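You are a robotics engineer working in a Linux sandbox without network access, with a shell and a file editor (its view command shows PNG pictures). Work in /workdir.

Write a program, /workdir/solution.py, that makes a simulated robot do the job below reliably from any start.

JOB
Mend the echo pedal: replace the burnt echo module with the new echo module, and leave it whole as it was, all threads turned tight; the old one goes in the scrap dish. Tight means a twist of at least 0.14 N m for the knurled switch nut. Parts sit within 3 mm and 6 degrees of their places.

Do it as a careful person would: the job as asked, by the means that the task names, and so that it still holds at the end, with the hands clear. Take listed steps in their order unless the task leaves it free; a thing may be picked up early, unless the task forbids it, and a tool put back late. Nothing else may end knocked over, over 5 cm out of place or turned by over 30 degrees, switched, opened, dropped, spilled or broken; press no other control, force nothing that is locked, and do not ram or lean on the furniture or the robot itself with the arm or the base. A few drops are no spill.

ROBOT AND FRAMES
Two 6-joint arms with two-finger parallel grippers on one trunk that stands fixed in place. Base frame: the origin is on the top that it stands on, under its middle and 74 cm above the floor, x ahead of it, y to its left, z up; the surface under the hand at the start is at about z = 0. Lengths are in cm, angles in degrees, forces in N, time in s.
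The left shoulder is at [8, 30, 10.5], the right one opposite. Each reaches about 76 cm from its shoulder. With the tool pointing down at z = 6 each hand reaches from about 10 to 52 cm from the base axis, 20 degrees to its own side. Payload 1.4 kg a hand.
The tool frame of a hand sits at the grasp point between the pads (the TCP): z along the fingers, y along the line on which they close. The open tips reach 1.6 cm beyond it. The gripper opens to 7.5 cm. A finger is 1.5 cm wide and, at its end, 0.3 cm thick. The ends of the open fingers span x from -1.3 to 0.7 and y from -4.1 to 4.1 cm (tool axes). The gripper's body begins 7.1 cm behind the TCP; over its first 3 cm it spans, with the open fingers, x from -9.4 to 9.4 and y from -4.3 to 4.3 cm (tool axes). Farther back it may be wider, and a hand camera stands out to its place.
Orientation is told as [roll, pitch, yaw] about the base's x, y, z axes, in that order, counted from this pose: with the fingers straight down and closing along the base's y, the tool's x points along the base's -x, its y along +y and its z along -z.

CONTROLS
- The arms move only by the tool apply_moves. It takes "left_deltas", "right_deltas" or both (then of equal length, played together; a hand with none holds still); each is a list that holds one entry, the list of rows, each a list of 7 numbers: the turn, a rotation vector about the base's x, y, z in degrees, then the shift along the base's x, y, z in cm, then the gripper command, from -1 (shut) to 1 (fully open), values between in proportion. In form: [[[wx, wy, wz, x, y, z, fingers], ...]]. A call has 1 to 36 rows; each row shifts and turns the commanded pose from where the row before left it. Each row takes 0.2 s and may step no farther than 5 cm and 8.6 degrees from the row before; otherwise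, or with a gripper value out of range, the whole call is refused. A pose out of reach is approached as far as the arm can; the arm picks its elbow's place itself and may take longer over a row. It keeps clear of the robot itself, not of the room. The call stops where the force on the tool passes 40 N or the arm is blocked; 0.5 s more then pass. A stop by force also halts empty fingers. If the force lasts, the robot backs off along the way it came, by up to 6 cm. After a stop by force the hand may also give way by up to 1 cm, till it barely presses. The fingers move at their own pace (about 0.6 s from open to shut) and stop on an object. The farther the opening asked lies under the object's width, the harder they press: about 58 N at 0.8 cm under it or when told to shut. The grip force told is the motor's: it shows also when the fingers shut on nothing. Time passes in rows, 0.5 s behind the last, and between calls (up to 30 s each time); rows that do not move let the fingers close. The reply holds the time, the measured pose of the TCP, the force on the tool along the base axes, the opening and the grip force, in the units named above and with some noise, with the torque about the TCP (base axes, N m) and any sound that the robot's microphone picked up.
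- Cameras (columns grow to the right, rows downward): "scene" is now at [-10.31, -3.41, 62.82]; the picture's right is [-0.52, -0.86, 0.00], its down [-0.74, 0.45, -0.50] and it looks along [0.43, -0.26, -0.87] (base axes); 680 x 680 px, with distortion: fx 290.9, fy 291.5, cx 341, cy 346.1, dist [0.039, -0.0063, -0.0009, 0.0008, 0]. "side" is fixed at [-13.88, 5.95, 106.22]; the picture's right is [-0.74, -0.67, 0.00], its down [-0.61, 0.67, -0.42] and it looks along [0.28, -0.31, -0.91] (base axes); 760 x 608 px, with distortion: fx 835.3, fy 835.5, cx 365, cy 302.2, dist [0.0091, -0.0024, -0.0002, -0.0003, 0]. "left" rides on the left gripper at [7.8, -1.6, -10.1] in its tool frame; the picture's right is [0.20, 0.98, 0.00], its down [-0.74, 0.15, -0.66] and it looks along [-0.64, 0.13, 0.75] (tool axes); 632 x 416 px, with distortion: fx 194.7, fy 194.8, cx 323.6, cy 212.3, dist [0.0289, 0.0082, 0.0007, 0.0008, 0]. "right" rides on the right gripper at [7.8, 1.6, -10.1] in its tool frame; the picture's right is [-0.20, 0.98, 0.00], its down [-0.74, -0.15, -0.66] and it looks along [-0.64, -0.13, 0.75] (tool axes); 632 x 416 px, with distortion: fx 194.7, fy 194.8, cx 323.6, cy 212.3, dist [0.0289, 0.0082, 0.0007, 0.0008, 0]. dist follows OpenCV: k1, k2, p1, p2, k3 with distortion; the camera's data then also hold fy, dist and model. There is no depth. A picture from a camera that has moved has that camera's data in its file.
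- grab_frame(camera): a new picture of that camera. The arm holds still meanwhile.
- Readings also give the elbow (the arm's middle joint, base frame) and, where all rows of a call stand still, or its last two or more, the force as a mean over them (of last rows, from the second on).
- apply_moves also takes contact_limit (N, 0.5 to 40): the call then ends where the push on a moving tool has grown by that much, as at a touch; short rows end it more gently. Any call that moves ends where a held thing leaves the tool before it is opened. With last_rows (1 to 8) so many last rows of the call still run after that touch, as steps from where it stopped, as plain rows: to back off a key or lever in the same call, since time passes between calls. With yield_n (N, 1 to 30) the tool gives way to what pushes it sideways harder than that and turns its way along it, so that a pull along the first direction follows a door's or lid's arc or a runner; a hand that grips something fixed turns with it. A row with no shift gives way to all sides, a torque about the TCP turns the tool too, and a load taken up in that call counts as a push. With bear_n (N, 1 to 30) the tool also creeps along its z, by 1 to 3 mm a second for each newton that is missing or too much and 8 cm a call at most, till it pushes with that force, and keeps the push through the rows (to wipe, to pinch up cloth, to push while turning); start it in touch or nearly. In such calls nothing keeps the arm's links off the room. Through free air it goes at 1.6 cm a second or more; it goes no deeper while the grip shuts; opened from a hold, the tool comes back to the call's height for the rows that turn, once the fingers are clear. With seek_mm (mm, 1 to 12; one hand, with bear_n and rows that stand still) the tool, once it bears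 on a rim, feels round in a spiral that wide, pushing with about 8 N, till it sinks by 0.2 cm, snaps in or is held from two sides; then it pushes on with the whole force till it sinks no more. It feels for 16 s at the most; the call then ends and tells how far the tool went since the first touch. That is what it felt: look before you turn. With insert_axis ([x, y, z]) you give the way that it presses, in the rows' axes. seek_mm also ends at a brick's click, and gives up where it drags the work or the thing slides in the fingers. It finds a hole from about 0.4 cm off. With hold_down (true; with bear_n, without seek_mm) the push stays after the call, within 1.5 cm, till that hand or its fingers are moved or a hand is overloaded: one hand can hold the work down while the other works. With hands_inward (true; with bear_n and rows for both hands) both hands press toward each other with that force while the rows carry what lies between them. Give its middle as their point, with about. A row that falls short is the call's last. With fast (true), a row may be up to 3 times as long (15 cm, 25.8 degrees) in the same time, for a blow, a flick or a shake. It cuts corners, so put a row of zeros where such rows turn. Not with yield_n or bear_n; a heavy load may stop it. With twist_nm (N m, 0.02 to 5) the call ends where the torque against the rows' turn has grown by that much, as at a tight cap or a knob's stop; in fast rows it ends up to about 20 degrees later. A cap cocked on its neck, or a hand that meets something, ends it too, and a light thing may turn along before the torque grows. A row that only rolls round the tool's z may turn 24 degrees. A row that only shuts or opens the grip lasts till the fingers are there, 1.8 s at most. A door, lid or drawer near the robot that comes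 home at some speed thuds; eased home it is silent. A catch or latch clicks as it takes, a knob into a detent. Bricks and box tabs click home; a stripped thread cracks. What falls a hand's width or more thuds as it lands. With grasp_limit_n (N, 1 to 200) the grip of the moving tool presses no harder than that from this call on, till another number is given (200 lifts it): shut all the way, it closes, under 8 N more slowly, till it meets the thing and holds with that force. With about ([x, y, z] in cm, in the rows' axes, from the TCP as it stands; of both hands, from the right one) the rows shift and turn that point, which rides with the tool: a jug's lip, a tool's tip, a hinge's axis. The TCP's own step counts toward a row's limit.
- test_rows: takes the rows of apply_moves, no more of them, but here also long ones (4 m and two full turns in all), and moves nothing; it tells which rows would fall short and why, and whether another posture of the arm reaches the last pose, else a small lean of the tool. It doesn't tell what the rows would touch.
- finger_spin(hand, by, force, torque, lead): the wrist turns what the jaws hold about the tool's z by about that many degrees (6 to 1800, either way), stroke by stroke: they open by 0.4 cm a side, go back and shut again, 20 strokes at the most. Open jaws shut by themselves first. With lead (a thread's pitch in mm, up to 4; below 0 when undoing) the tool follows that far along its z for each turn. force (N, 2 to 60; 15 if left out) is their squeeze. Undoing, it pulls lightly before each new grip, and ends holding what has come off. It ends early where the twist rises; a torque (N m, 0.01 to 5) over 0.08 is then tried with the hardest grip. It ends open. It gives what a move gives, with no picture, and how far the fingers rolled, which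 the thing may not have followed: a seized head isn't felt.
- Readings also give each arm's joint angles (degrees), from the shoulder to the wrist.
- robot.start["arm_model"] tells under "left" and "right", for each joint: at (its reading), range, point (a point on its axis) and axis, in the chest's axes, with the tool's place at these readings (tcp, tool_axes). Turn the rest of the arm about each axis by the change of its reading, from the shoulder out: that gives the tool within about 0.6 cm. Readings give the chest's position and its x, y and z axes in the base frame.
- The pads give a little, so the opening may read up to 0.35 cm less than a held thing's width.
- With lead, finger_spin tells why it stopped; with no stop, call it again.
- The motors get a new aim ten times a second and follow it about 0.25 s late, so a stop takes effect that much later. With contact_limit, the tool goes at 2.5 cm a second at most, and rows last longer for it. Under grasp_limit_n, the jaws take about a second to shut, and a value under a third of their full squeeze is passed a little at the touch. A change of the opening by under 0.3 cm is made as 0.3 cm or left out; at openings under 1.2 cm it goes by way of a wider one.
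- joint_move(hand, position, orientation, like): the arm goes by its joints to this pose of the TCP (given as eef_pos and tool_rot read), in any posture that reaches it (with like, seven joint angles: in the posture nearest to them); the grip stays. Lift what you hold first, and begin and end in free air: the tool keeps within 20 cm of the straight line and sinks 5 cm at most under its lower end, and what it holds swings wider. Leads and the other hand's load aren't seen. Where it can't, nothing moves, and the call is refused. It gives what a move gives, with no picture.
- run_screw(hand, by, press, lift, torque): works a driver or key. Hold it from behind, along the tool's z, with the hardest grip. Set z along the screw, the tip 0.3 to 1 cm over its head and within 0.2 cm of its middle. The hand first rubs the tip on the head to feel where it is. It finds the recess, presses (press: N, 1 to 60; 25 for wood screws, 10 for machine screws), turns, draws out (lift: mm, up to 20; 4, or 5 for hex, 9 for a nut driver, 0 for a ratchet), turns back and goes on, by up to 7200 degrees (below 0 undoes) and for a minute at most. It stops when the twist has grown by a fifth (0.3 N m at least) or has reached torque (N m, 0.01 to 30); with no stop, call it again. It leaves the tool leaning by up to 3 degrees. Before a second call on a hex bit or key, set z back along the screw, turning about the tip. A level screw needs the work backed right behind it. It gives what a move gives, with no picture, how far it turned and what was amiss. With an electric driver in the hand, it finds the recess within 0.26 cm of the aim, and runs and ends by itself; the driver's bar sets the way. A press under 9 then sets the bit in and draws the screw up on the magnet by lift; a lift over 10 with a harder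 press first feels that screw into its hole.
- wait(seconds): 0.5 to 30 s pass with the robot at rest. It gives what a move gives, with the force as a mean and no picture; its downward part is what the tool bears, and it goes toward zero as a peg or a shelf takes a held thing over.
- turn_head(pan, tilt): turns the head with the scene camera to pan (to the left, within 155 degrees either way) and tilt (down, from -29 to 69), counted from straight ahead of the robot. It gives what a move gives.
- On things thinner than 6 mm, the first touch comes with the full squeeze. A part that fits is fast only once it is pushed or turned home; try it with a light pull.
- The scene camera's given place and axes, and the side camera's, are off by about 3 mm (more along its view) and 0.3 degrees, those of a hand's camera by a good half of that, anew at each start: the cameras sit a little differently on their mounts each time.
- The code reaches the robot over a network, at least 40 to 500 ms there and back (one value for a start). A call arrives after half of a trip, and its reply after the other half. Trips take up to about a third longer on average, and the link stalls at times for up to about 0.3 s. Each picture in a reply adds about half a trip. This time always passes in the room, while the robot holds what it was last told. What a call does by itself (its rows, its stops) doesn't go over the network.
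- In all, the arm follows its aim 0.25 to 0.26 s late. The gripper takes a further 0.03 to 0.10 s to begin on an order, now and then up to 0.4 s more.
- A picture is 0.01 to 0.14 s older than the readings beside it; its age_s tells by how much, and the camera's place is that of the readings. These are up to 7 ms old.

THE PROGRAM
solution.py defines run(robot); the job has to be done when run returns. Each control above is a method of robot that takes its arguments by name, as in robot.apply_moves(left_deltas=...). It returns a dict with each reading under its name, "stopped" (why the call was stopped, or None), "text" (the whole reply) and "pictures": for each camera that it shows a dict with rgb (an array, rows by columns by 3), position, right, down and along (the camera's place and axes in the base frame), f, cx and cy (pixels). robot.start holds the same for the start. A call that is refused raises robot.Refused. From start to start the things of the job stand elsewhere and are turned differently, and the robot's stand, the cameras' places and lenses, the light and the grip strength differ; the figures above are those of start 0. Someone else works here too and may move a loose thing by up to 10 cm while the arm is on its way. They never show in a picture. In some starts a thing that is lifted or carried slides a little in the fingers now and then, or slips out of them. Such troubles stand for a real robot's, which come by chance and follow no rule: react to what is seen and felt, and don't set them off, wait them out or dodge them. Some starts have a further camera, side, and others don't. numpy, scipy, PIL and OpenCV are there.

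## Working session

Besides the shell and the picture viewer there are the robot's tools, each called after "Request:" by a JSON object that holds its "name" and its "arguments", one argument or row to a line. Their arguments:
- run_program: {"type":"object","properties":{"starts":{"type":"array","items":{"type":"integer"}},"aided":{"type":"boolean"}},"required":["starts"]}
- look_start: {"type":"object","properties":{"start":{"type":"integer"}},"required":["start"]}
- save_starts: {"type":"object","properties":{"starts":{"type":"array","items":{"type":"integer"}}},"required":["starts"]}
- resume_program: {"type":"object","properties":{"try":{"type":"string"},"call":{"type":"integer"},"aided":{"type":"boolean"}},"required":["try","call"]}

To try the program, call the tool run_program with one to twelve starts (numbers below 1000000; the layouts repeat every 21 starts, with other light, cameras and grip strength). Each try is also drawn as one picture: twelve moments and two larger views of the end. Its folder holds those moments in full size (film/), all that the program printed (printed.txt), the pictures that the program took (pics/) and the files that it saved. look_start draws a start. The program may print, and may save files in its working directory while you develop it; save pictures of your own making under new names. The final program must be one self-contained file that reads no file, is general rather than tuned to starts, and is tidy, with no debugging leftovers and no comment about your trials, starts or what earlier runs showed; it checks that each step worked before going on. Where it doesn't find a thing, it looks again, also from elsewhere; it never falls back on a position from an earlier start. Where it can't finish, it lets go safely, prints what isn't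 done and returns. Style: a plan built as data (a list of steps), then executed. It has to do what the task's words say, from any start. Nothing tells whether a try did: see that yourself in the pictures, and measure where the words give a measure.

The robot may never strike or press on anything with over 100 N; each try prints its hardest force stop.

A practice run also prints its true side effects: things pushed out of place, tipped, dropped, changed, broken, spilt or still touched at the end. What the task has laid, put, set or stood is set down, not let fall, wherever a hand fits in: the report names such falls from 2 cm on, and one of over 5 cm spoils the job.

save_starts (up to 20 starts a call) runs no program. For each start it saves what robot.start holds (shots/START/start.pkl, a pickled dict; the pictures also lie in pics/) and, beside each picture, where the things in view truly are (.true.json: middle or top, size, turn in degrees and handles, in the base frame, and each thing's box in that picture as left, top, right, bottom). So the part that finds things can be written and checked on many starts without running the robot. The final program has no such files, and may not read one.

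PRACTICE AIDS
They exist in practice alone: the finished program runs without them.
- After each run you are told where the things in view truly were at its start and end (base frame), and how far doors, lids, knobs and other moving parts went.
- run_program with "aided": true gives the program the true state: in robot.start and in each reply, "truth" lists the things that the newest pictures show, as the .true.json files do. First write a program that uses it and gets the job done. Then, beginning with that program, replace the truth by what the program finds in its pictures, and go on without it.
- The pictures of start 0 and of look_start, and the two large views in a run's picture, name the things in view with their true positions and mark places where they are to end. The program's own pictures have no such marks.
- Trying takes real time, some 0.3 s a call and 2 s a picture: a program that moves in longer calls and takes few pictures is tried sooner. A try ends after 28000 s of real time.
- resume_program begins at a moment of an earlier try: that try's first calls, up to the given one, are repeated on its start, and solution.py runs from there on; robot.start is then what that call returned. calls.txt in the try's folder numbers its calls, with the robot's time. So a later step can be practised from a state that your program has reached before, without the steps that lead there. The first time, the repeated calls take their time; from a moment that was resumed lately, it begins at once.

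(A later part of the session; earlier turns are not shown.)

```bash
cd /workdir; cat src/h_job.py
```

```text
from g_plan import *

# ---------------------------------------------------------------- the skills

HOVER = 3.5
LOOKOUTS = ((21, 28, 0), (19, 42, 30), (21, 14, -35))
RUB_FORCE, RUB_RADII = 2.5, (0.8, 0.9, 1.1, 0.8, 1.3, 1.0, 0.7, 1.3)
THREAD_PITCH, THREAD_ANGLE = 0.1, 6 * 360
SNUG_TWIST, TIGHT_TWIST = 0.18, 0.25


class Job:
    def __init__(self, robot):
        self.rig = Rig(robot)
        self.bench = Bench(self.rig)
        self.planner = Planner(self.bench)
        self.pedal, self.parts, self.frame_of = self.bench.pedal, self.bench.parts, self.bench.frame_of
        self.fixed_cameras = [name for name in ("scene", "side") if name in robot.start["pictures"]]
        self.unwound = 0.0

    # moving

    def travel(self, hand, goal, opening=None):
        """Brings a hand through free air to a pose; the other one makes room unless it has a duty."""
        if self.rig.other(hand).duty is None:
            self.make_room(self.rig.other(hand))
        self.go(hand, goal, hand.opening if opening is None else opening)

    def go(self, hand, goal, opening, slack=0.6):
        way, lack = self.planner.route(hand, goal, hand.width if hand.part else opening)
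        if lack > slack:
            hand.snags.append(goal)
            raise NoWay(f"no free way for the {hand.side} hand")
        hand.opening, hand.duty = opening, None
        hand.glide(way)

    def rest(self, hand, slack=0.6):
        side = hand.link.outward
        self.go(hand, tool_at([*(hand.link.base[:2] + [13, 15 * side]), 15, 0, 0, 50 * side]), hand.opening, slack)
        hand.duty = "rest"

    def make_room(self, hand):
        """Rests a hand; if the other one hems it in, that one leaves first."""
        try:
            self.rest(hand, 0.15)
        except NoWay:
            with suppress(NoWay):
                self.rest(self.rig.other(hand))
            self.rest(hand)

    def withdraw(self):
        """Rests both hands, the one that is farther on its own side first."""
        for hand in sorted(self.rig.hands, key=lambda hand: -hand.tool[1, 3] * hand.link.outward):
            if hand.duty != "rest":
                self.make_room(hand)

    # looking

    def look(self, hand):
        return Sight(self.rig, hand.side)

    def sights(self):
        """Pictures from ever new places."""
        for name in [hand.side for hand in self.rig.hands if hand.duty is None] + self.fixed_cameras:
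            yield Sight(self.rig, name)
        for x, y, spin in LOOKOUTS:
            for hand in [hand for hand in self.rig.hands if hand.duty != "hold"]:
                try:
                    self.travel(hand, tool_at([x, y * hand.link.outward, 13, 0, 0, spin * hand.link.outward]))
                except Trouble:
                    continue
                yield self.look(hand)
                yield Sight(self.rig, "scene")

    def find(self, *things):
        """Looks round until the places of the things are known."""
        sights = self.sights()
        while missing := [thing for thing in things if self.frame_of(thing) is None]:
            sight = next(sights, None)
            if sight is None:
                raise Trouble(f"the {missing[0].name} is not in sight")
            for thing in missing:
                if not (isinstance(thing, Part) and self.bench.spot_on_seat(sight, thing)):
                    self.bench.spot(sight, thing)

    def check(self, sight, thing):
        """Measures a thing anew and tells how far off it was; if it is not there, the step is given up."""
        before = self.frame_of(thing)
        if not self.bench.see(sight, thing):
            if not thing.hand:
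                self.bench.lose(thing)
            raise Trouble(f"the {thing.name} is not where it was")
        return norm(gap(self.frame_of(thing), before)[:3])

    def survey(self):
        bench = self.bench
        self.rig.call("turn_head", pan=0.0, tilt=69.0)
        sight = Sight(self.rig, "scene")
        bench.spot_leaflet(sight)
        bench.chart(sight)
        for hand in self.rig.hands:
            hand.rise(4.0)
        self.withdraw()
        sight = Sight(self.rig, "scene")
        if bench.leaflet.frame is None:
            bench.spot_leaflet(sight)
        self.find(self.pedal, *bench.dishes)
        self.parts["new module"].heading = self.pedal.heading
        bench.chart(sight)

    def calibrate(self, side):
        """Shows a hand the pedal from several sides, which tells the errors of its joints. Then the head looks
        at the part of the table that this arm hid before."""
        hand = next(hand for hand in self.rig.hands if hand.side == side)
        self.find(self.pedal)
        seen = 0
        for roll in (0, 55, -55):
            self.travel(hand, self.planner.overlook(hand, self.pedal, roll), 4.5)
            seen += self.bench.see(self.look(hand), self.pedal)
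        if not seen:
            self.bench.lose(self.pedal)
            raise Trouble("the pedal is not where it seemed to be")
        sight = Sight(self.rig, "scene")
        for thing in (*self.bench.dishes, self.parts["new module"]):
            self.bench.spot(sight, thing)
        self.bench.chart(sight)

    # pressing with shut fingers

    def press_on(self, hand, spot, force):
        """Presses down on the pedal with shut fingers; spot is their pose in its axes."""
        self.travel(hand, raised(self.frame_of(self.pedal) @ spot, HOVER + 0.5), 0.0)
        for height in (1.8, 0.4):
            if self.check(self.look(hand), self.pedal) > 2.0:
                raise Trouble("the pedal has been moved")
            hand.settle(raised(self.frame_of(self.pedal) @ spot, height), 0.1)
        hand.duty = "hold"
        if not hand.touch_down(0.4):
            raise Trouble("the fingers did not meet the pedal")
        hand.press(force)
        self.bench.jostle()
        log("holding", hand.side, hand.force, gap(hand.tool, self.frame_of(self.pedal) @ spot))  # dev

    def let_up(self):
        for hand in self.rig.hands:
            if hand.duty == "hold":
                hand.duty = None
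                hand.rise(2.5)

    # taking and setting down

    def take(self, part, hand, grasp, span):
        """Brings the fingers round a part, looking on the way, and shuts them."""
        self.travel(hand, raised(self.frame_of(part) @ grasp, HOVER), opening_for(part, span))
        if not part.seated:
            self.bench.attend(part, LOOSE_SPREAD)
        for height in (1.5, 0.0, 0.0):
            if self.check(self.look(hand), self.pedal if part.seated else part) > 2.0:
                raise Trouble(f"the {part.name} has been moved")
            hand.settle(raised(self.frame_of(part) @ grasp, height), 0.06 if height == 0 else 0.12)
        self.shut(hand, part, span)
        self.bench.attach(part, hand, grasp)

    def shut(self, hand, part, span):
        hand.grip(0.0)
        log("shut", part.name, hand.width, span)  # dev
        if abs(hand.width + 0.12 - span) > 0.3:
            hand.grip(opening_for(part, span))
            raise Trouble(f"the fingers did not get hold of the {part.name}")

    def pick_up(self, part, choice):
        if choice is None:
            self.bench.doubt(part)
            raise Trouble(f"no hand can take the {part.name}")
        on_pedal = self.frame_of(part)[2, 3] > DISH_FLOOR + 0.1
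        self.take(part, *choice)
        if on_pedal and not self.lifts_freely(part):
            part.fitted = True
            raise Trouble(f"the {part.name} sits fast")
        part.hand.rise(max(part.clear - 0.8, 0.5) if on_pedal else 2.5)

    def lifts_freely(self, part):
        """Tries with a light pull whether a held part comes away from the pedal; if not, lets go of it there."""
        hand, start = part.hand, part.hand.read[2, 3]
        hand.shift((0, 0, 2.0), 7)
        rise = hand.read[2, 3] - start
        log("lift test", rise)  # dev
        self.bench.jostle()
        if rise > 0.7 and self.bench.stays_down(self.look(hand), part, rise):
            return True
        hand.shift((0, 0, -2.0), 7)
        self.let_go(part, True)
        return False

    def fetch(self, part, goal):
        """Gets a part into a hand that can bring it to goal; the table serves for a change of hands."""
        for _ in range(2):
            self.find(part)
            through = self.planner.grasp(part, [self.frame_of(part), goal])
            self.pick_up(part, through or self.planner.lifting(part))
            if through:
                return
            self.park(part.name, goal)
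        raise Trouble(f"no hand can bring the {part.name} to its place")

    def let_go(self, part, seated=False):
        hand = part.hand
        hand.shift((0, 0, max(hand.read[2, 3] - hand.command[2, 3], 0)), 3)
        self.bench.detach(part, seated)
        hand.grip(opening_for(part, hand.width))
        hand.rise(HOVER)

    def set_down(self, part, frame):
        hand = part.hand
        self.travel(hand, raised(frame @ inv(part.frame), 2.0))
        self.bench.see(self.look(hand), part)
        hand.settle(raised(frame @ inv(part.frame), 0.7), 0.15)
        if not hand.touch_down(0.7):
            raise Trouble(f"nothing bears the {part.name}")
        log("set down", part.name, gap(self.frame_of(part), frame))  # dev
        self.let_go(part)
        self.bench.attend(part, LOOSE_SPREAD)
        if not self.bench.see(self.look(hand), part):
            self.bench.lose(part)

    def park(self, name, next_place=None):
        """Brings a part that is off its seat to bare table."""
        part = self.parts[name]
        self.let_up()
        self.find(self.pedal, part)
        if not part.hand and not part.seated and part.frame[2, 3] > DISH_FLOOR:
            self.pick_up(part, self.planner.lifting(part))
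        if part.hand:
            seat = self.frame_of(self.pedal) @ part.seat
            frame = self.planner.parking(part, seat if next_place is None else next_place)
            if frame is None:
                raise Trouble(f"no room to set the {name} down")
            self.set_down(part, frame)
        self.find(part)
        if part.seated or part.frame[2, 3] > DISH_FLOOR:
            raise Trouble(f"the {name} is not on the table")

    def discard(self, name):
        """Sets a part down in the scrap dish."""
        part, dish = self.parts[name], self.bench.scrap
        self.let_up()
        self.find(dish, part)
        if part.seated:
            raise Trouble(f"the {name} is still on its seat")
        if part.hand and self.planner.in_dish(part, dish) is None:
            self.park(name, dish.frame)
        if not part.hand and not dish.holds(part.frame, 1.3):
            self.fetch(part, raised(dish.frame, DISH_FLOOR))
        if part.hand:
            self.travel(part.hand, raised(self.place_in(dish, part) @ inv(part.frame), 5.0))
            self.find_anew(dish)
            self.set_down(part, self.place_in(dish, part))
        self.find(part)
        if not dish.holds(part.frame, 1.3):
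            raise Trouble(f"the {name} is not in the {dish.name}")

    def place_in(self, dish, part):
        frame = self.planner.in_dish(part, dish)
        if frame is None:
            raise Trouble(f"the {part.hand.side} hand does not reach into the {dish.name}")
        return frame

    def find_anew(self, thing):
        self.bench.lose(thing)
        self.find(thing)

    # taking the pedal apart

    def pull_off(self, name):
        """Pulls a part off its seat while the other hand holds the pedal down."""
        part = self.parts[name]
        self.find(self.pedal, part)
        if not part.seated:
            return
        hand, grasp, span, hold = self.planner.pull(part)
        self.press_on(self.rig.other(hand), hold, HOLD_FORCE)
        self.take(part, hand, grasp, span)
        start, self.rig.heard = hand.read, ""
        self.bench.jostle()
        for step in (2.5, 1.2, 1.2, 1.2, 1.2):
            hand.shift((0, 0, step), int(step / 0.3))
            rise = hand.read[2, 3] - start[2, 3]
            log("pull", gap(hand.read, hand.command), rise, hand.force, hand.width)  # dev
            popped = "pop" in self.rig.heard
            if rise > part.clear + 0.9 and (popped or self.bench.stays_down(self.look(hand), part, rise)):
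                hand.command = hand.read
                return
            if rise > part.clear + 1.6:
                break
        hand.shift(gap(start, hand.command), 14)
        self.let_go(part, True)
        self.confirm_seat(hand, part)
        raise Trouble(f"the {name} does not come off")

    def nut_pose(self, yaw, lift=0.0):
        nut = self.parts["nut"]
        return raised(pose(self.frame_of(nut)[:3, 3]) @ grasp_of(nut, yaw, 0.0)[0], lift)

    def ready_to_screw(self, nut, undo):
        """Holds the pedal and brings the other hand over the nut; gives it and the yaws of its strokes."""
        hand, low, high, hold = self.planner.screwing(nut)
        start, end = (low, high) if undo else (high, low)
        self.press_on(self.rig.other(hand), hold, HOLD_FORCE)
        self.travel(hand, self.nut_pose(start, HOVER), NUT_OPENING)
        self.confirm_seat(hand, nut)
        return hand, start, end

    def release_nut(self, hand):
        if hand.opening < NUT_OPENING:
            hand.grip(NUT_OPENING)
            hand.ease()
            self.bench.jostle()
            self.bench.see(self.look(hand), self.pedal)

    def regrip_nut(self, hand, yaw):
        """Brings the open fingers to a yaw round the nut and shuts them."""
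        nut = self.parts["nut"]
        self.release_nut(hand)
        hand.glide([self.nut_pose(yaw, 0.4)])
        sight = self.look(hand)
        self.check(sight, self.pedal)
        self.bench.gauge(sight, nut)
        truth("seat", nut)  # dev
        hand.settle(self.nut_pose(yaw), 0.1, 3)
        self.shut(hand, nut, nut.spans[0])

    def turn_nut(self, hand, start, end, home=None, **limits):
        """Makes a stroke with the nut in the fingers; tells whether a limit on the twist ended it.
        A pedal that has crept is drawn back on the way, till the nut is at home."""
        shares, before = np.linspace(0, 1, int(abs(end - start) / 7.5) + 2)[1:], hand.read
        back = np.zeros(2) if home is None else gap(home, self.frame_of(self.parts["nut"]))[:2].clip(-0.4, 0.4)
        tools = [flat(*share * back) @ self.nut_pose(start + angle, THREAD_PITCH * angle / 360)
                 for share, angle in zip(shares, shares * (end - start))]
        stop = hand.follow(hand.aim(np.array(tools)), **limits)
        self.unwound += gap(hand.read, before)[5]
        log("stroke", self.parts["nut"].lift, stop, gap(hand.read, hand.command), hand.force, hand.moment, hand.width, "back", back)  # dev
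        if stop == "reach":
            raise NoWay(f"the {hand.side} hand does not get round")
        return stop == "twist"

    def unscrew(self, name):
        nut = self.parts[name]
        self.find(self.pedal, nut)
        if not nut.seated:
            return
        hand, start, end = self.ready_to_screw(nut, True)
        home = self.frame_of(nut)
        for _ in range(int(2 * THREAD_ANGLE / (end - start))):
            self.regrip_nut(hand, start)
            self.turn_nut(hand, start, end, home)
            if self.unwound > THREAD_ANGLE + 60:
                self.bench.attach(nut, hand, grasp_of(nut, yaw_of(inv(self.frame_of(nut)) @ hand.tool) - 180, 0.0)[0])
                if self.lifts_freely(nut):
                    hand.rise(1.5)
                    return
        raise Trouble("the nut does not come off")

    def lift_off(self, name):
        part = self.parts[name]
        self.find(self.pedal, part)
        if not part.seated:
            return
        choice = self.planner.lifting(part) or self.planner.grasp(part, [self.frame_of(part)])
        if choice is None:
            raise Trouble(f"no hand can take the {name}")
        self.take(part, *choice)
        start = part.hand.tool
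        for height in (0.8, 2.0, part.clear + 1.2):
            part.hand.settle(raised(start, height), 0.15, 2)
        self.bench.jostle()

    # putting it together

    def over_seat(self, part, lift):
        """The tool's pose that holds a part over its seat."""
        return raised(self.frame_of(self.pedal) @ part.seat @ inv(part.frame), lift)

    def off_seat(self, part):
        return own_gap(self.frame_of(part), self.frame_of(self.pedal) @ part.seat)

    def observe(self, part, pedal_too):
        """Measures a held part and the pedal under it."""
        sight = self.look(part.hand)
        self.check(sight, part)
        if pedal_too and self.check(sight, self.pedal) > 2.0:
            raise Trouble("the pedal has been moved")
        truth("observe", part)  # dev

    def confirm_seat(self, hand, part):
        """Makes sure that a part stands on its seat, and measures how high; gives the picture that shows it."""
        for _ in range(2):
            sight = self.look(hand)
            self.check(sight, self.pedal)
            if self.bench.gauge(sight, part):
                truth("seat", part)  # dev
                return sight
        self.bench.lose(part)
        raise Trouble(f"the {part.name} is not on its seat")

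    def line_up(self, part):
        """Brings a held part just over its seat. A wide one hides the pedal, so it first waits beside it."""
        hand, above = part.hand, self.over_seat(part, part.clear + 1.3)
        beside = [flat(*self.frame_of(self.pedal)[:2, 1] * side) @ above for side in (-7, 7)]
        self.travel(hand, min(beside, key=lambda t: self.planner.strain(hand, t, hand.width)) if part.wide else above)
        self.observe(part, True)
        if part.wide:
            hand.glide([self.over_seat(part, part.clear + 1.3)], 1.2)
        for lift in (part.clear + 0.6, part.entry + 0.3):
            hand.settle(self.over_seat(part, lift), 0.06, 2)
            self.observe(part, not part.wide)
        hand.settle(self.over_seat(part, part.entry + 0.3), 0.06, 2)

    def rub(self, part, radius):
        """Rubs a held part lightly on what bears it, in a spiral that narrows toward its seat."""
        hand, share = part.hand, np.arange(1, 37) / 36
        size, angles = np.minimum(9 * share, (1 - share) / 0.89), 28 * share + CHANCE.uniform(0, 2 * np.pi)
        spiral = flat(radius * size * np.cos(angles), radius * size * np.sin(angles), self.off_seat(part)[2],
                      2.5 * part.wide * size * np.sin(1.5 * angles))
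        aims = hand.aim(self.frame_of(self.pedal) @ part.seat @ spiral @ inv(part.frame))
        hand.follow(hand.link.lead_for(aims, RUB_FORCE))
        self.bench.jostle()

    def work_in(self, part, depth):
        """Lowers a held part to within depth of its seat, rubbing it over whatever stops it."""
        for radius in RUB_RADII:
            part.hand.touch_down(0.0)
            self.observe(part, not part.wide)
            off = self.off_seat(part)
            log("borne", off, part.hand.force)  # dev
            if norm(off[:2]) > 0.55:
                break
            if off[2] < depth:
                return
            self.rub(part, radius)
        raise Trouble(f"the {part.name} does not go onto its seat")

    def fit(self, name, depth):
        """Sets a part on its seat, no higher than depth, and lets go of it."""
        part = self.parts[name]
        self.find(self.pedal, part)
        if part.fitted:
            return
        if not part.hand:
            self.fetch(part, raised(self.frame_of(self.pedal) @ part.seat, depth / 2))
        hand, self.rig.heard = part.hand, ""
        self.bench.see(self.look(hand), part)
        self.line_up(part)
        self.work_in(part, depth)
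        self.let_go(part, True)
        askew = self.bench.askew(self.confirm_seat(hand, part), part)
        log("askew", askew)  # dev
        part.fitted = part.lift < depth + 0.15 and abs(askew) < 3.3
        if not part.fitted:
            raise Trouble(f"the {name} does not stand right on its seat")
        if part.wide:
            self.bench.reseat(part, True)

    def plug_in(self, name, depth):
        """Fits a part and pushes on its top till it snaps home."""
        part = self.parts[name]
        self.find(self.pedal, part)
        if part.seated and not part.fitted:
            self.pull_off(name)
            self.let_up()
        self.fit(name, depth)
        hand, spot = self.planner.pushing(part)
        for force in PUSH_FORCES:
            self.press_on(hand, spot, force)
            self.let_up()
            self.confirm_seat(hand, part)
            if self.rig.heard.rfind("snap") > self.rig.heard.rfind("pop"):
                return
        part.fitted = False
        raise Trouble(f"the {name} does not snap home")

    def screw_on(self, name):
        """Runs the nut down its thread and turns it tight."""
        nut, friction = self.parts[name], [0.12]
        hand, start, end = self.ready_to_screw(nut, False)
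        home = self.frame_of(nut)
        for _ in range(int(1.7 * THREAD_ANGLE / (start - end))):
            self.regrip_nut(hand, start)
            if not self.turn_nut(hand, start, end, home, twist_nm=SNUG_TWIST):
                friction.append(hand.moment[2])
                continue
            log("holder after stop", self.rig.other(hand).force)  # dev
            self.rig.other(hand).press(HOLD_FORCE)
            self.regrip_nut(hand, start)
            if self.twist_to(hand, start, np.median(friction) + TIGHT_TWIST):
                self.release_nut(hand)
                hand.rise(HOVER)
                self.let_up()
                return
        raise Trouble("the nut does not get tight")

    def twist_to(self, hand, start, twist):
        """Turns the nut on in small steps; tells whether the wrist came to bear a twist."""
        holder, felt = self.rig.other(hand), []
        held_at = holder.read
        for yaw in np.arange(start, start - 60, -5.0):
            self.turn_nut(hand, yaw, yaw - 5.0)
            log("holder", holder.force, gap(holder.read, held_at))  # dev
            felt.append(hand.moment[2])
            if len(felt) > 2 and np.mean(felt[-3:]) > twist:
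                return True
            if norm(gap(holder.read, held_at)[:3]) > 0.8:
                raise Trouble("the pedal turns with the nut")
        return False

    # when a step has gone wrong

    def free(self, hand):
        """Takes a hand clear of what it touches; a part that has caught on its seat stays there."""
        if hand.duty == "rest":
            return
        hand.snags.append(hand.tool)
        hand.ease()
        part, hand.duty = hand.part, None
        if part and hand.width < part.size.min() / 2:
            self.bench.lose(part)
        if not hand.part and hand.opening < hand.width - 0.3:
            hand.grip(min(hand.width + 1.2, 7.5))
        if hand.part and self.pedal.frame is not None and norm(self.off_seat(part)[:3]) < part.entry:
            self.lifts_freely(part)
        hand.rise(float(np.clip(7.5 - hand.beads()[:, 2].min(), 0.5, 6.0)))

    def put_aside(self, hand):
        if hand.part:
            self.park(hand.part.name)
```

```bash
cd /workdir; cat src/f_bench.py src/i_run.py
```

```text
from e_rig import *

# ---------------------------------------------------------------- the bench: looking, finding and free room

CELL, GRID_CORNER = 0.25, np.array([1.0, -62.0])
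GRID = stack(*np.meshgrid(np.arange(180), np.arange(496), indexing="ij")) * CELL + GRID_CORNER
CLUTTER_HEIGHTS = ((0.0, 5.0), (3.0, 10.0))
LOOSE_SPREAD = spread_of(0.5, 0.5, 0.02, 0.3, 0.3, 8.0)
GRIP_SPREAD = spread_of(0.1, 0.03, 0.03, 0.5, 1.0, 1.0)
LEEWAYS = dict(pedal=((0.02, 0.02, 0.1), (0.3, 0.3, 2.0), (1.5, 1.5, 8.0)),
               loose=((0.02, 0.02, 0, 0, 0, 0.5), (1.0, 1.0, 0, 0, 0, 10.0)),
               held=((0.03, 0.03, 0.02, 0.3, 0.3, 0.3), (0.25, 0.25, 0.25, 5.0, 5.0, 3.0)))
FAIR_MATCH, GOOD_MATCH = 0.48, 0.74
SEAT_SPREAD = spread_of(0.04, 0.04, 0.3, 0.3, 0.3, 0.3)
LIFT_SPREAD = spread_of(0.6, 0.6, 0.15, 1.0, 0.7, 2.5)
JOSTLE_SPREAD = spread_of(0.25, 0.25, 1.5)
FIXED_CAMERA_SPREAD = spread_of(1.0, 1.0, 0.5, 0.5, 0.5, 6.0)


def cells(points):
    index = np.round((points[..., :2] - GRID_CORNER) / CELL).astype(int)
    return tuple(np.moveaxis(np.clip(index, 0, np.array(GRID.shape[:2]) - 1), -1, 0))


def distances(mask):
    """For each cell, the distance (cm) to the nearest one of the mask."""
    return np.minimum(cv2.distanceTransform((~mask).astype(np.uint8), cv2.DIST_L2, 5), 400) * CELL


class Sight:
    """A picture, with the arms as they stood in it."""

    def __init__(self, rig, name, picture=None):
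        self.view = View(picture or rig.call("grab_frame", camera=name)["pictures"][name])
        self.hand = next((hand for hand in rig.hands if hand.side == name), None)
        others = [hand for hand in rig.hands if hand is not self.hand]
        self.arms = Balls(np.vstack([hand.link.beads(hand.tool, hand.width) for hand in others]))
        if self.hand:
            self.hand.arrive(self.view.told @ inv(self.hand.told_mount))
            self.hand.fit_mount(self.view)
            self.fingers = [(solid, inv(self.hand.mount), 0.12) for solid in gripper(self.hand.width)]

    @property
    def camera(self):
        return self.hand.tool @ self.hand.mount if self.hand else self.view.told


class Bench:
    def __init__(self, rig):
        self.rig, self.belief, self.parts = rig, rig.belief, make_parts()
        self.pedal, self.leaflet = Pedal(self.parts), Leaflet()
        self.spares, self.scrap = Dish("spares dish", (-0.37, 0.55, 0.22)), Dish("scrap dish", (0.37, 0.29, 0.2))
        self.dishes = [self.spares, self.scrap]
        self.fixtures = blocks_of([Prism(circle(5.5), 0, 4), Prism(circle(3.6), 0, 14)])
        for hand in rig.hands:
            foot = hand.link.base[:2]
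            self.fixtures += blocks_of([Prism(circle(4.2, foot), 0, 8), Prism(rounded(7.4, 20.5, at=foot), 0, 1.5)])
        self.attended, self.charted = None, []
        self.chart()

    # what stands where

    def frame_of(self, thing):
        if thing is self.pedal:
            return None if thing.frame is None else flat(*np.insert(self.belief.mean[PEDAL], 2, 0))
        if thing.hand:
            return thing.hand.tool @ thing.frame
        if thing.seated and self.pedal.frame is not None:
            return raised(self.frame_of(self.pedal) @ thing.seat, thing.lift)
        return None if thing.seated else thing.frame

    def obstacles(self, without=()):
        """The frame and the blocks of each thing that stands on the table."""
        things = [self.leaflet, self.pedal, *self.dishes] + [part for part in self.parts.values() if not part.hand]
        known = [(self.frame_of(thing), thing.blocks) for thing in things if thing not in without]
        return [(np.eye(4), self.fixtures)] + [entry for entry in known if entry[0] is not None]

    def room(self, beads, without=()):
        """Each sphere's distance, up to 4 cm, from the table and all that is on it."""
        points, radii = beads[..., :3].reshape(-1, 3), beads[..., 3].ravel()
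        over = [np.hypot(aside[cells(points)], np.maximum(points[:, 2] - top, 0)) for aside, top in self.clutter]
        room = np.minimum(np.min([points[:, 2], *over], 0) - radii, 4.0)
        for frame, blocks in self.obstacles(without):
            local, corners = carry(inv(frame), points), np.vstack([block.corners for block in blocks])
            outside = np.maximum(corners.min(0) - local, local - corners.max(0)).max(1)
            near = np.flatnonzero(outside - radii < room)
            for block in blocks if len(near) else ():
                room[near] = np.minimum(room[near], block.distance(local[near]) - radii[near])
        return room.reshape(beads.shape[:-1])

    def floors(self, thing):
        """The heights at which a thing may have come to lie: on the table, or a small one on the cover."""
        cover = self.parts["cover"]
        if thing.size[0] > cover.size[1] or cover.hand or self.frame_of(cover) is None:
            return [0.0]
        return [0.0, self.frame_of(cover)[2, 3] + cover.size[2]]

    def support(self, thing, frame):
        """The height of what a thing stands on that seems to be at a frame."""
        floor = min(self.floors(thing), key=lambda floor: abs(floor - frame[2, 3]))
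        in_dish = isinstance(thing, Part) and any(dish.holds(frame) for dish in self.dishes)
        return floor or DISH_FLOOR * in_dish

    # looking

    def blockers(self, sight, thing=None, grow=0.0):
        """What may hide a thing in a sight."""
        back, own = inv(sight.camera), [thing]
        own += [part for part in self.parts.values() if part.seated and thing is self.pedal]
        found = [(sight.arms, back, 0.3 + grow)]
        found += [(block, back @ frame, grow) for frame, blocks in self.obstacles(own) for block in blocks]
        for held in [part for part in self.parts.values() if part.hand and part is not thing]:
            found += [(block, back @ self.frame_of(held), 0.1) for block in held.blocks]
        return found + (sight.fingers if sight.hand else [])

    def survey_map(self, sight, height, thing=None, grow=0.0):
        """The table's cells as a sight shows them at a height: tints against the wood's, and which are seen."""
        points = carry(inv(sight.camera), stack(*np.moveaxis(GRID, -1, 0), height))
        pixels = sight.view.project(points)
        coarse = points[::2, ::2]
        seen = unhidden(coarse.reshape(-1, 3), self.blockers(sight, thing, grow)).reshape(coarse.shape[:2])
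        seen = seen.repeat(2, 0).repeat(2, 1) & sight.view.inside(pixels) & (points[..., 2] > 0.4 * norm(points, -1))
        tints = sight.view.tints(pixels)[..., :2]
        wood = seen & (norm(tints - WOOD, -1) < 0.25) & (GRID[..., 0] < 30)
        return tints - (np.median(tints[wood], 0) if wood.sum() > 200 else WOOD), seen

    def chart(self, *sights):
        """Maps what these and the earlier sights of a fixed camera show of bare table and of other people's things,
        which are taken to be higher away from their edges."""
        self.wood, known = np.zeros((2,) + GRID.shape[:2], bool)
        self.charted += sights
        for sight in self.charted:
            tints, seen = self.survey_map(sight, 0.0, grow=0.8)
            self.wood |= seen & (norm(cv2.GaussianBlur(tints, (0, 0), 1.0), -1) < 0.13)
            known |= seen
        clutter = cv2.morphologyEx((known & ~self.wood).astype(np.uint8), cv2.MORPH_OPEN, np.ones((7, 7), np.uint8))
        inside = distances((clutter == 0) | (GRID[..., 0] < 12))
        self.clutter = [(distances(inside > depth), top) for depth, top in CLUTTER_HEIGHTS]

    def likenesses(self, sight, thing, floor):
        """Fits of a thing's edges wherever a sight shows a patch of its colour and size at a height."""
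        tints, seen = self.survey_map(sight, floor + 0.8 * thing.size[2], thing)
        mask = seen & (norm(tints - thing.tint[:2], -1) < thing.tint[2])
        if floor:
            on_cover = carry(inv(self.frame_of(self.parts["cover"])), stack(*np.moveaxis(GRID, -1, 0), 0))
            mask &= np.all(np.abs(on_cover[..., :2]) < self.parts["cover"].size[:2] / 2 + 1.5, -1)
        patches = cv2.morphologyEx(mask.astype(np.uint8), cv2.MORPH_CLOSE, np.ones((3, 3), np.uint8))
        count, labels = cv2.connectedComponents(patches)
        shares = np.bincount(labels.ravel(), minlength=count)[1:] * CELL ** 2 / thing.size[:2].prod()
        back, blockers, fits = inv(sight.camera), self.blockers(sight, thing), []
        spread = FIXED_CAMERA_SPREAD + (spread_of(0, 0, 0.5, 2, 2, 0) if sight.hand else 0)
        for label in [k + 1 for k in np.argsort(np.abs(np.log(shares)))[:4] if 0.3 < shares[k] < 3.5]:
            (x, y), (length, width), yaw = cv2.minAreaRect(GRID[labels == label].astype(np.float32))
            yaws = yaw + 90 * (width > length) + np.arange(0, 360, 90 if np.ptp(thing.size[:2]) < 3 else 180)
            yaws = [yaw for yaw in yaws if thing.heading is None or abs(wrap(yaw - thing.heading)) <= 90]
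            for yaw in yaws[:1] if thing.round else yaws:
                frame = back @ flat(x, y, self.support(thing, flat(x, y, floor)), yaw)
                fits.append(search(sight.view, thing.shape, frame, 0.7 + 0.12 * thing.size[0],
                                   0 if thing.round else 20, spread, blockers, 2))
        top = stack(*np.meshgrid(*[np.linspace(-0.4, 0.4, 7)] * 2), 0).reshape(-1, 3) * thing.size
        return [fit for fit in fits if fit.match > 0.65 and self.in_view(fit, thing) > 0.55
                and mask[cells(carry(sight.camera @ fit.frame, top))].mean() > 0.3
                and not self.taken(sight.camera @ fit.frame, thing)]

    def spot(self, sight, thing):
        """Looks all over a sight for a thing. A dish near a part is placed by the same sight."""
        fits = [fit for floor in self.floors(thing) for fit in self.likenesses(sight, thing, floor)]
        log("spot", thing.name, [(f.match, f.seen, (sight.camera @ f.frame)[:3, 3]) for f in fits])  # dev
        if fits:
            frame = sight.camera @ max(fits, key=lambda fit: fit.match * fit.seen).frame
            for dish in self.dishes:
                if isinstance(thing, Part) and dish.holds(frame, -3.0):
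                    self.spot(sight, dish)
            self.put(thing, frame)

    def spot_on_seat(self, sight, part):
        """Tells whether a near sight shows a lost part on its seat."""
        pedal = self.frame_of(self.pedal)
        if sight.hand and pedal is not None and norm(gap(pedal @ part.seat, sight.camera)[:3]) < 22:
            self.reseat(part, True)
            if not (self.see(sight, self.pedal) and self.gauge(sight, part, GOOD_MATCH - 0.1)):
                self.reseat(part, False)
        return part.seated

    def taken(self, frame, thing):
        """Tells whether another thing of about its size is known to stand where a thing seems to be."""
        others = [self.frame_of(other) for other in [self.pedal, *self.parts.values()]
                  if other is not thing and not other.hand and 0.4 < other.size[0] / thing.size[0] < 2.5]
        return any(other is not None and norm(other[:2, 3] - frame[:2, 3]) < 1.6 for other in others)

    def spot_leaflet(self, sight):
        self.leaflet.frame = None
        back, blockers = inv(sight.camera), self.blockers(sight, self.leaflet)
        fits = [search(sight.view, self.leaflet.shape, back @ flat(42, y, 0, -90), (6, 8), 20,
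                       FIXED_CAMERA_SPREAD, blockers) for y in range(-40, 41, 10)]
        fit = max(fits, key=lambda fit: fit.match * np.sqrt(fit.seen))
        log("leaflet", fit.match, fit.seen, (sight.camera @ fit.frame)[:3, 3])  # dev
        if fit.match > 0.55:
            self.put(self.leaflet, sight.camera @ fit.frame)
        return fit.match > 0.55

    @staticmethod
    def in_view(fit, thing):
        return fit.seen / max(visible_edges(thing.shape, fit.frame)[2].sum(), 1)

    def put(self, thing, frame):
        thing.frame, thing.heading = flat(*frame[:2, 3], self.support(thing, frame), yaw_of(frame)), yaw_of(frame)
        if thing is self.pedal:
            self.belief.mean[PEDAL] = *frame[:2, 3], yaw_of(frame)
            self.belief.recast(PEDAL, 0, spread_of(0.6, 0.6, 2.0))

    def slopes_of(self, thing):
        """How a thing's frame steps, in its own axes, with each entry of the belief."""
        frame, slopes = self.frame_of(thing), np.zeros((6, STATES))
        if thing is self.pedal or thing.seated:
            slopes[:2, PEDAL] = np.c_[frame[:2, :2].T, [0, 0 if thing is self.pedal else np.radians(thing.seat[0, 3])]]
            slopes[5, PEDAL] = 0, 0, 1
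            return slopes
        slopes[:, PART] = np.eye(6)
        return slopes + thing.hand.slopes(frame) if thing.hand else slopes

    def attend(self, part, spread):
        """Makes a loose part the one whose place the belief holds."""
        self.attended = part
        self.belief.recast(PART, 0, spread)

    def see(self, sight, thing):
        """Seeks the pedal or the attended part in a hand's picture, ever farther from where it is expected, and
        learns from that where it and the hands are; tells whether it was found."""
        frame, slots = self.frame_of(thing), PEDAL if thing is self.pedal else PART
        slopes = self.slopes_of(thing) - sight.hand.slopes(frame)
        expected, blockers, best, merit = inv(sight.camera) @ frame, self.blockers(sight, thing), None, FAIR_MATCH
        for level, sigmas in enumerate(LEEWAYS["pedal" if thing is self.pedal else "held" if thing.hand else "loose"]):
            cov = self.belief.cov.copy()
            cov[slots, slots] += spread_of(*np.minimum(sigmas, 0.5 if thing.round and thing.hand else 99))
            spread = slopes @ cov @ slopes.T + FLOOR_SPREAD
            fit = locate(sight.view, thing.shape, expected, spread, blockers, not thing.round)
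            step = own_gap(fit.frame, expected)
            surprise = step @ np.linalg.solve(spread, step)
            log("measure", sight.hand.side, thing.name, fit.match, int(fit.seen), surprise, step, np.sqrt(np.diag(spread)))  # dev
            trace(sight, thing, fit, blockers)  # dev
            if fit.match - 0.07 * level > merit and fit.seen > 5 * thing.size[0] and surprise < 45:
                best, merit = (cov, spread, step, fit.information / 3), fit.match - 0.07 * level
            if merit > GOOD_MATCH:
                break
        if best:
            self.belief.cov = best[0]
            self.belief.learn(slopes, *best[1:])
            if self.attended:
                self.attended.frame = self.attended.frame @ nudge(np.eye(4), self.belief.mean[PART])
            self.belief.mean[PART] = 0
            if thing.pointed:
                thing.frame = thing.frame @ flat(yaw=self.askew(sight, thing))
        return bool(best)

    def askew(self, sight, part):
        """By how much a part's pointer is turned from where it is thought to point."""
        frame = inv(sight.camera) @ self.frame_of(part)
        return pointer_yaw(sight.view, frame, 0.1 if part.hand else 0.0) if part.pointed else 0.0

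    def gauge(self, sight, part, least_match=FAIR_MATCH):
        """Measures how high a part stands on its seat; tells whether it is there."""
        seat = inv(sight.camera) @ self.frame_of(self.pedal) @ part.seat
        fit = max((fit_edges(sight.view, part.shape, seat @ flat(z=lift), SEAT_SPREAD, self.blockers(sight, part),
                             (3, 2, 2)) for lift in np.arange(0, part.entry, 0.25)), key=lambda fit: fit.match)
        log("gauge", part.name, fit.match, fit.seen, own_gap(fit.frame, seat), "was", part.lift)  # dev
        trace(sight, part, fit, self.blockers(sight, part))  # dev
        if fit.match > least_match:
            self.reseat(part, True, max(own_gap(fit.frame, seat)[2], 0.0))
        return fit.match > least_match

    def stays_down(self, sight, part, rise):
        """Tells whether the pedal has stayed on the table, rather than risen or tipped with a lifted part."""
        frame, x = inv(sight.camera) @ self.frame_of(self.pedal), part.seat[0, 3]
        heel = -8.0 if x > -1 else 8.0
        tipped = flat(heel) @ pose(rotation=turn((0, np.degrees(rise / (heel - x)), 0))) @ flat(-heel)
        blockers = self.blockers(sight, self.pedal)
        fit = max((locate(sight.view, self.pedal.shape, frame @ way, LIFT_SPREAD, blockers, True)
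                   for way in (np.eye(4), tipped, flat(z=rise))), key=lambda fit: fit.match)
        log("pedal lift", rise, fit.match, carry(inv(frame) @ fit.frame, (x, 0, 0)))  # dev
        return carry(inv(frame) @ fit.frame, (x, 0, 0))[2] < rise / 2 if fit.match > FAIR_MATCH else rise > 1.5

    # changes

    def jostle(self):
        """Notes that a push or pull may have shifted the pedal."""
        self.belief.cov[PEDAL, PEDAL] += JOSTLE_SPREAD

    def attach(self, part, hand, grasp):
        """Notes that the fingers have shut on a part, which centres it and lays it along the pads."""
        frame = self.frame_of(part)
        axes = np.kron(np.eye(2), turn((0, 0, yaw_of(grasp) - 180)))
        kept = axes @ np.diag([1, 0, 1, 0, 1, len(part.spans) > 4]) @ axes.T
        self.belief.recast(PART, kept @ (self.slopes_of(part) - hand.slopes(frame)), axes @ GRIP_SPREAD @ axes.T)
        part.frame = inv(grasp) @ nudge(np.eye(4), kept @ own_gap(inv(hand.tool) @ frame, inv(grasp)))
        part.hand, hand.part, self.attended = hand, part, part
        self.reseat(part, False)

    def detach(self, part, seated=False):
        frame = self.frame_of(part)
        self.put(part, frame)
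        part.hand.part, part.hand, self.attended = None, None, None
        self.reseat(part, seated, max(frame[2, 3] - part.seat[2, 3], 0.0))

    def lose(self, thing):
        """Notes that a thing's place is no longer known."""
        if self.frame_of(thing) is not None:
            thing.heading = yaw_of(self.frame_of(thing))
        if thing.hand:
            self.detach(thing)
        elif thing.seated:
            self.reseat(thing, False)
        thing.frame, self.attended = None, None if thing is self.attended else self.attended

    def doubt(self, part):
        """Lets a loose part be sought anew."""
        if not part.seated:
            self.lose(part)

    def reseat(self, part, seated, lift=0.0):
        part.seated, part.lift, part.fitted = seated, lift, part.fitted and seated
        self.pedal.assemble()
from h_job import *

# ---------------------------------------------------------------- the plan

ATTEMPTS = 8
# Each step is a name and its actions (a method of Job with its arguments). After a mishap the step begins again;
# an action whose result still stands passes at once.
PLAN = [
    ("look round", [("survey",)]),
    ("calibrate the left hand", [("calibrate", "left")]),
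    ("calibrate the right hand", [("calibrate", "right")]),
    ("take knob 3 off", [("pull_off", "knob 3"), ("park", "knob 3")]),
    ("take knob 2 off", [("pull_off", "knob 2"), ("park", "knob 2")]),
    ("take knob 1 off", [("pull_off", "knob 1"), ("park", "knob 1")]),
    ("take the nut off", [("unscrew", "nut"), ("park", "nut")]),
    ("take the cover off", [("lift_off", "cover"), ("park", "cover")]),
    ("scrap the burnt module", [("pull_off", "burnt module"), ("discard", "burnt module")]),
    ("plug the new module in", [("plug_in", "new module", 0.25)]),
    ("put the cover on", [("fit", "cover", 0.35)]),
    ("screw the nut tight", [("fit", "nut", 1.1), ("screw_on", "nut")]),
    ("put knob 1 on", [("plug_in", "knob 1", 0.45)]),
    ("put knob 2 on", [("plug_in", "knob 2", 0.45)]),
    ("put knob 3 on", [("plug_in", "knob 3", 0.45)]),
    ("take the hands clear", [("withdraw",)]),
]


def tried(action, *arguments):
    """Runs an action and tells whether it worked."""
    try:
        action(*arguments)
    except Trouble as trouble:
        print(f"{action.__name__}: {trouble}")
        log("TROUBLE", action.__name__, trouble)  # dev
        return False
    return True


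def recover(job, empty_hands):
    """Frees the hands, the one that holds the pedal last, and may set down what they carry."""
    for hand in sorted(job.rig.hands, key=lambda hand: hand.duty == "hold"):
        tried(job.free, hand)
    for hand in job.rig.hands if empty_hands else ():
        tried(job.put_aside, hand)


def carry_out(job, actions):
    for hand in job.rig.hands:
        hand.snags = []
    for attempt in range(ATTEMPTS):
        if all(tried(getattr(job, action), *arguments) for action, *arguments in actions):
            return True
        recover(job, attempt % 2 == 1)
    return False


def run(robot):
    job = Job(robot)
    for index, (_, actions) in enumerate(PLAN):
        if not carry_out(job, actions):
            tried(job.withdraw)
            print("Not done:", "; ".join(name for name, _ in PLAN[index:]))
            return
    print("The pedal is mended and the burnt module is in the scrap dish.")
```

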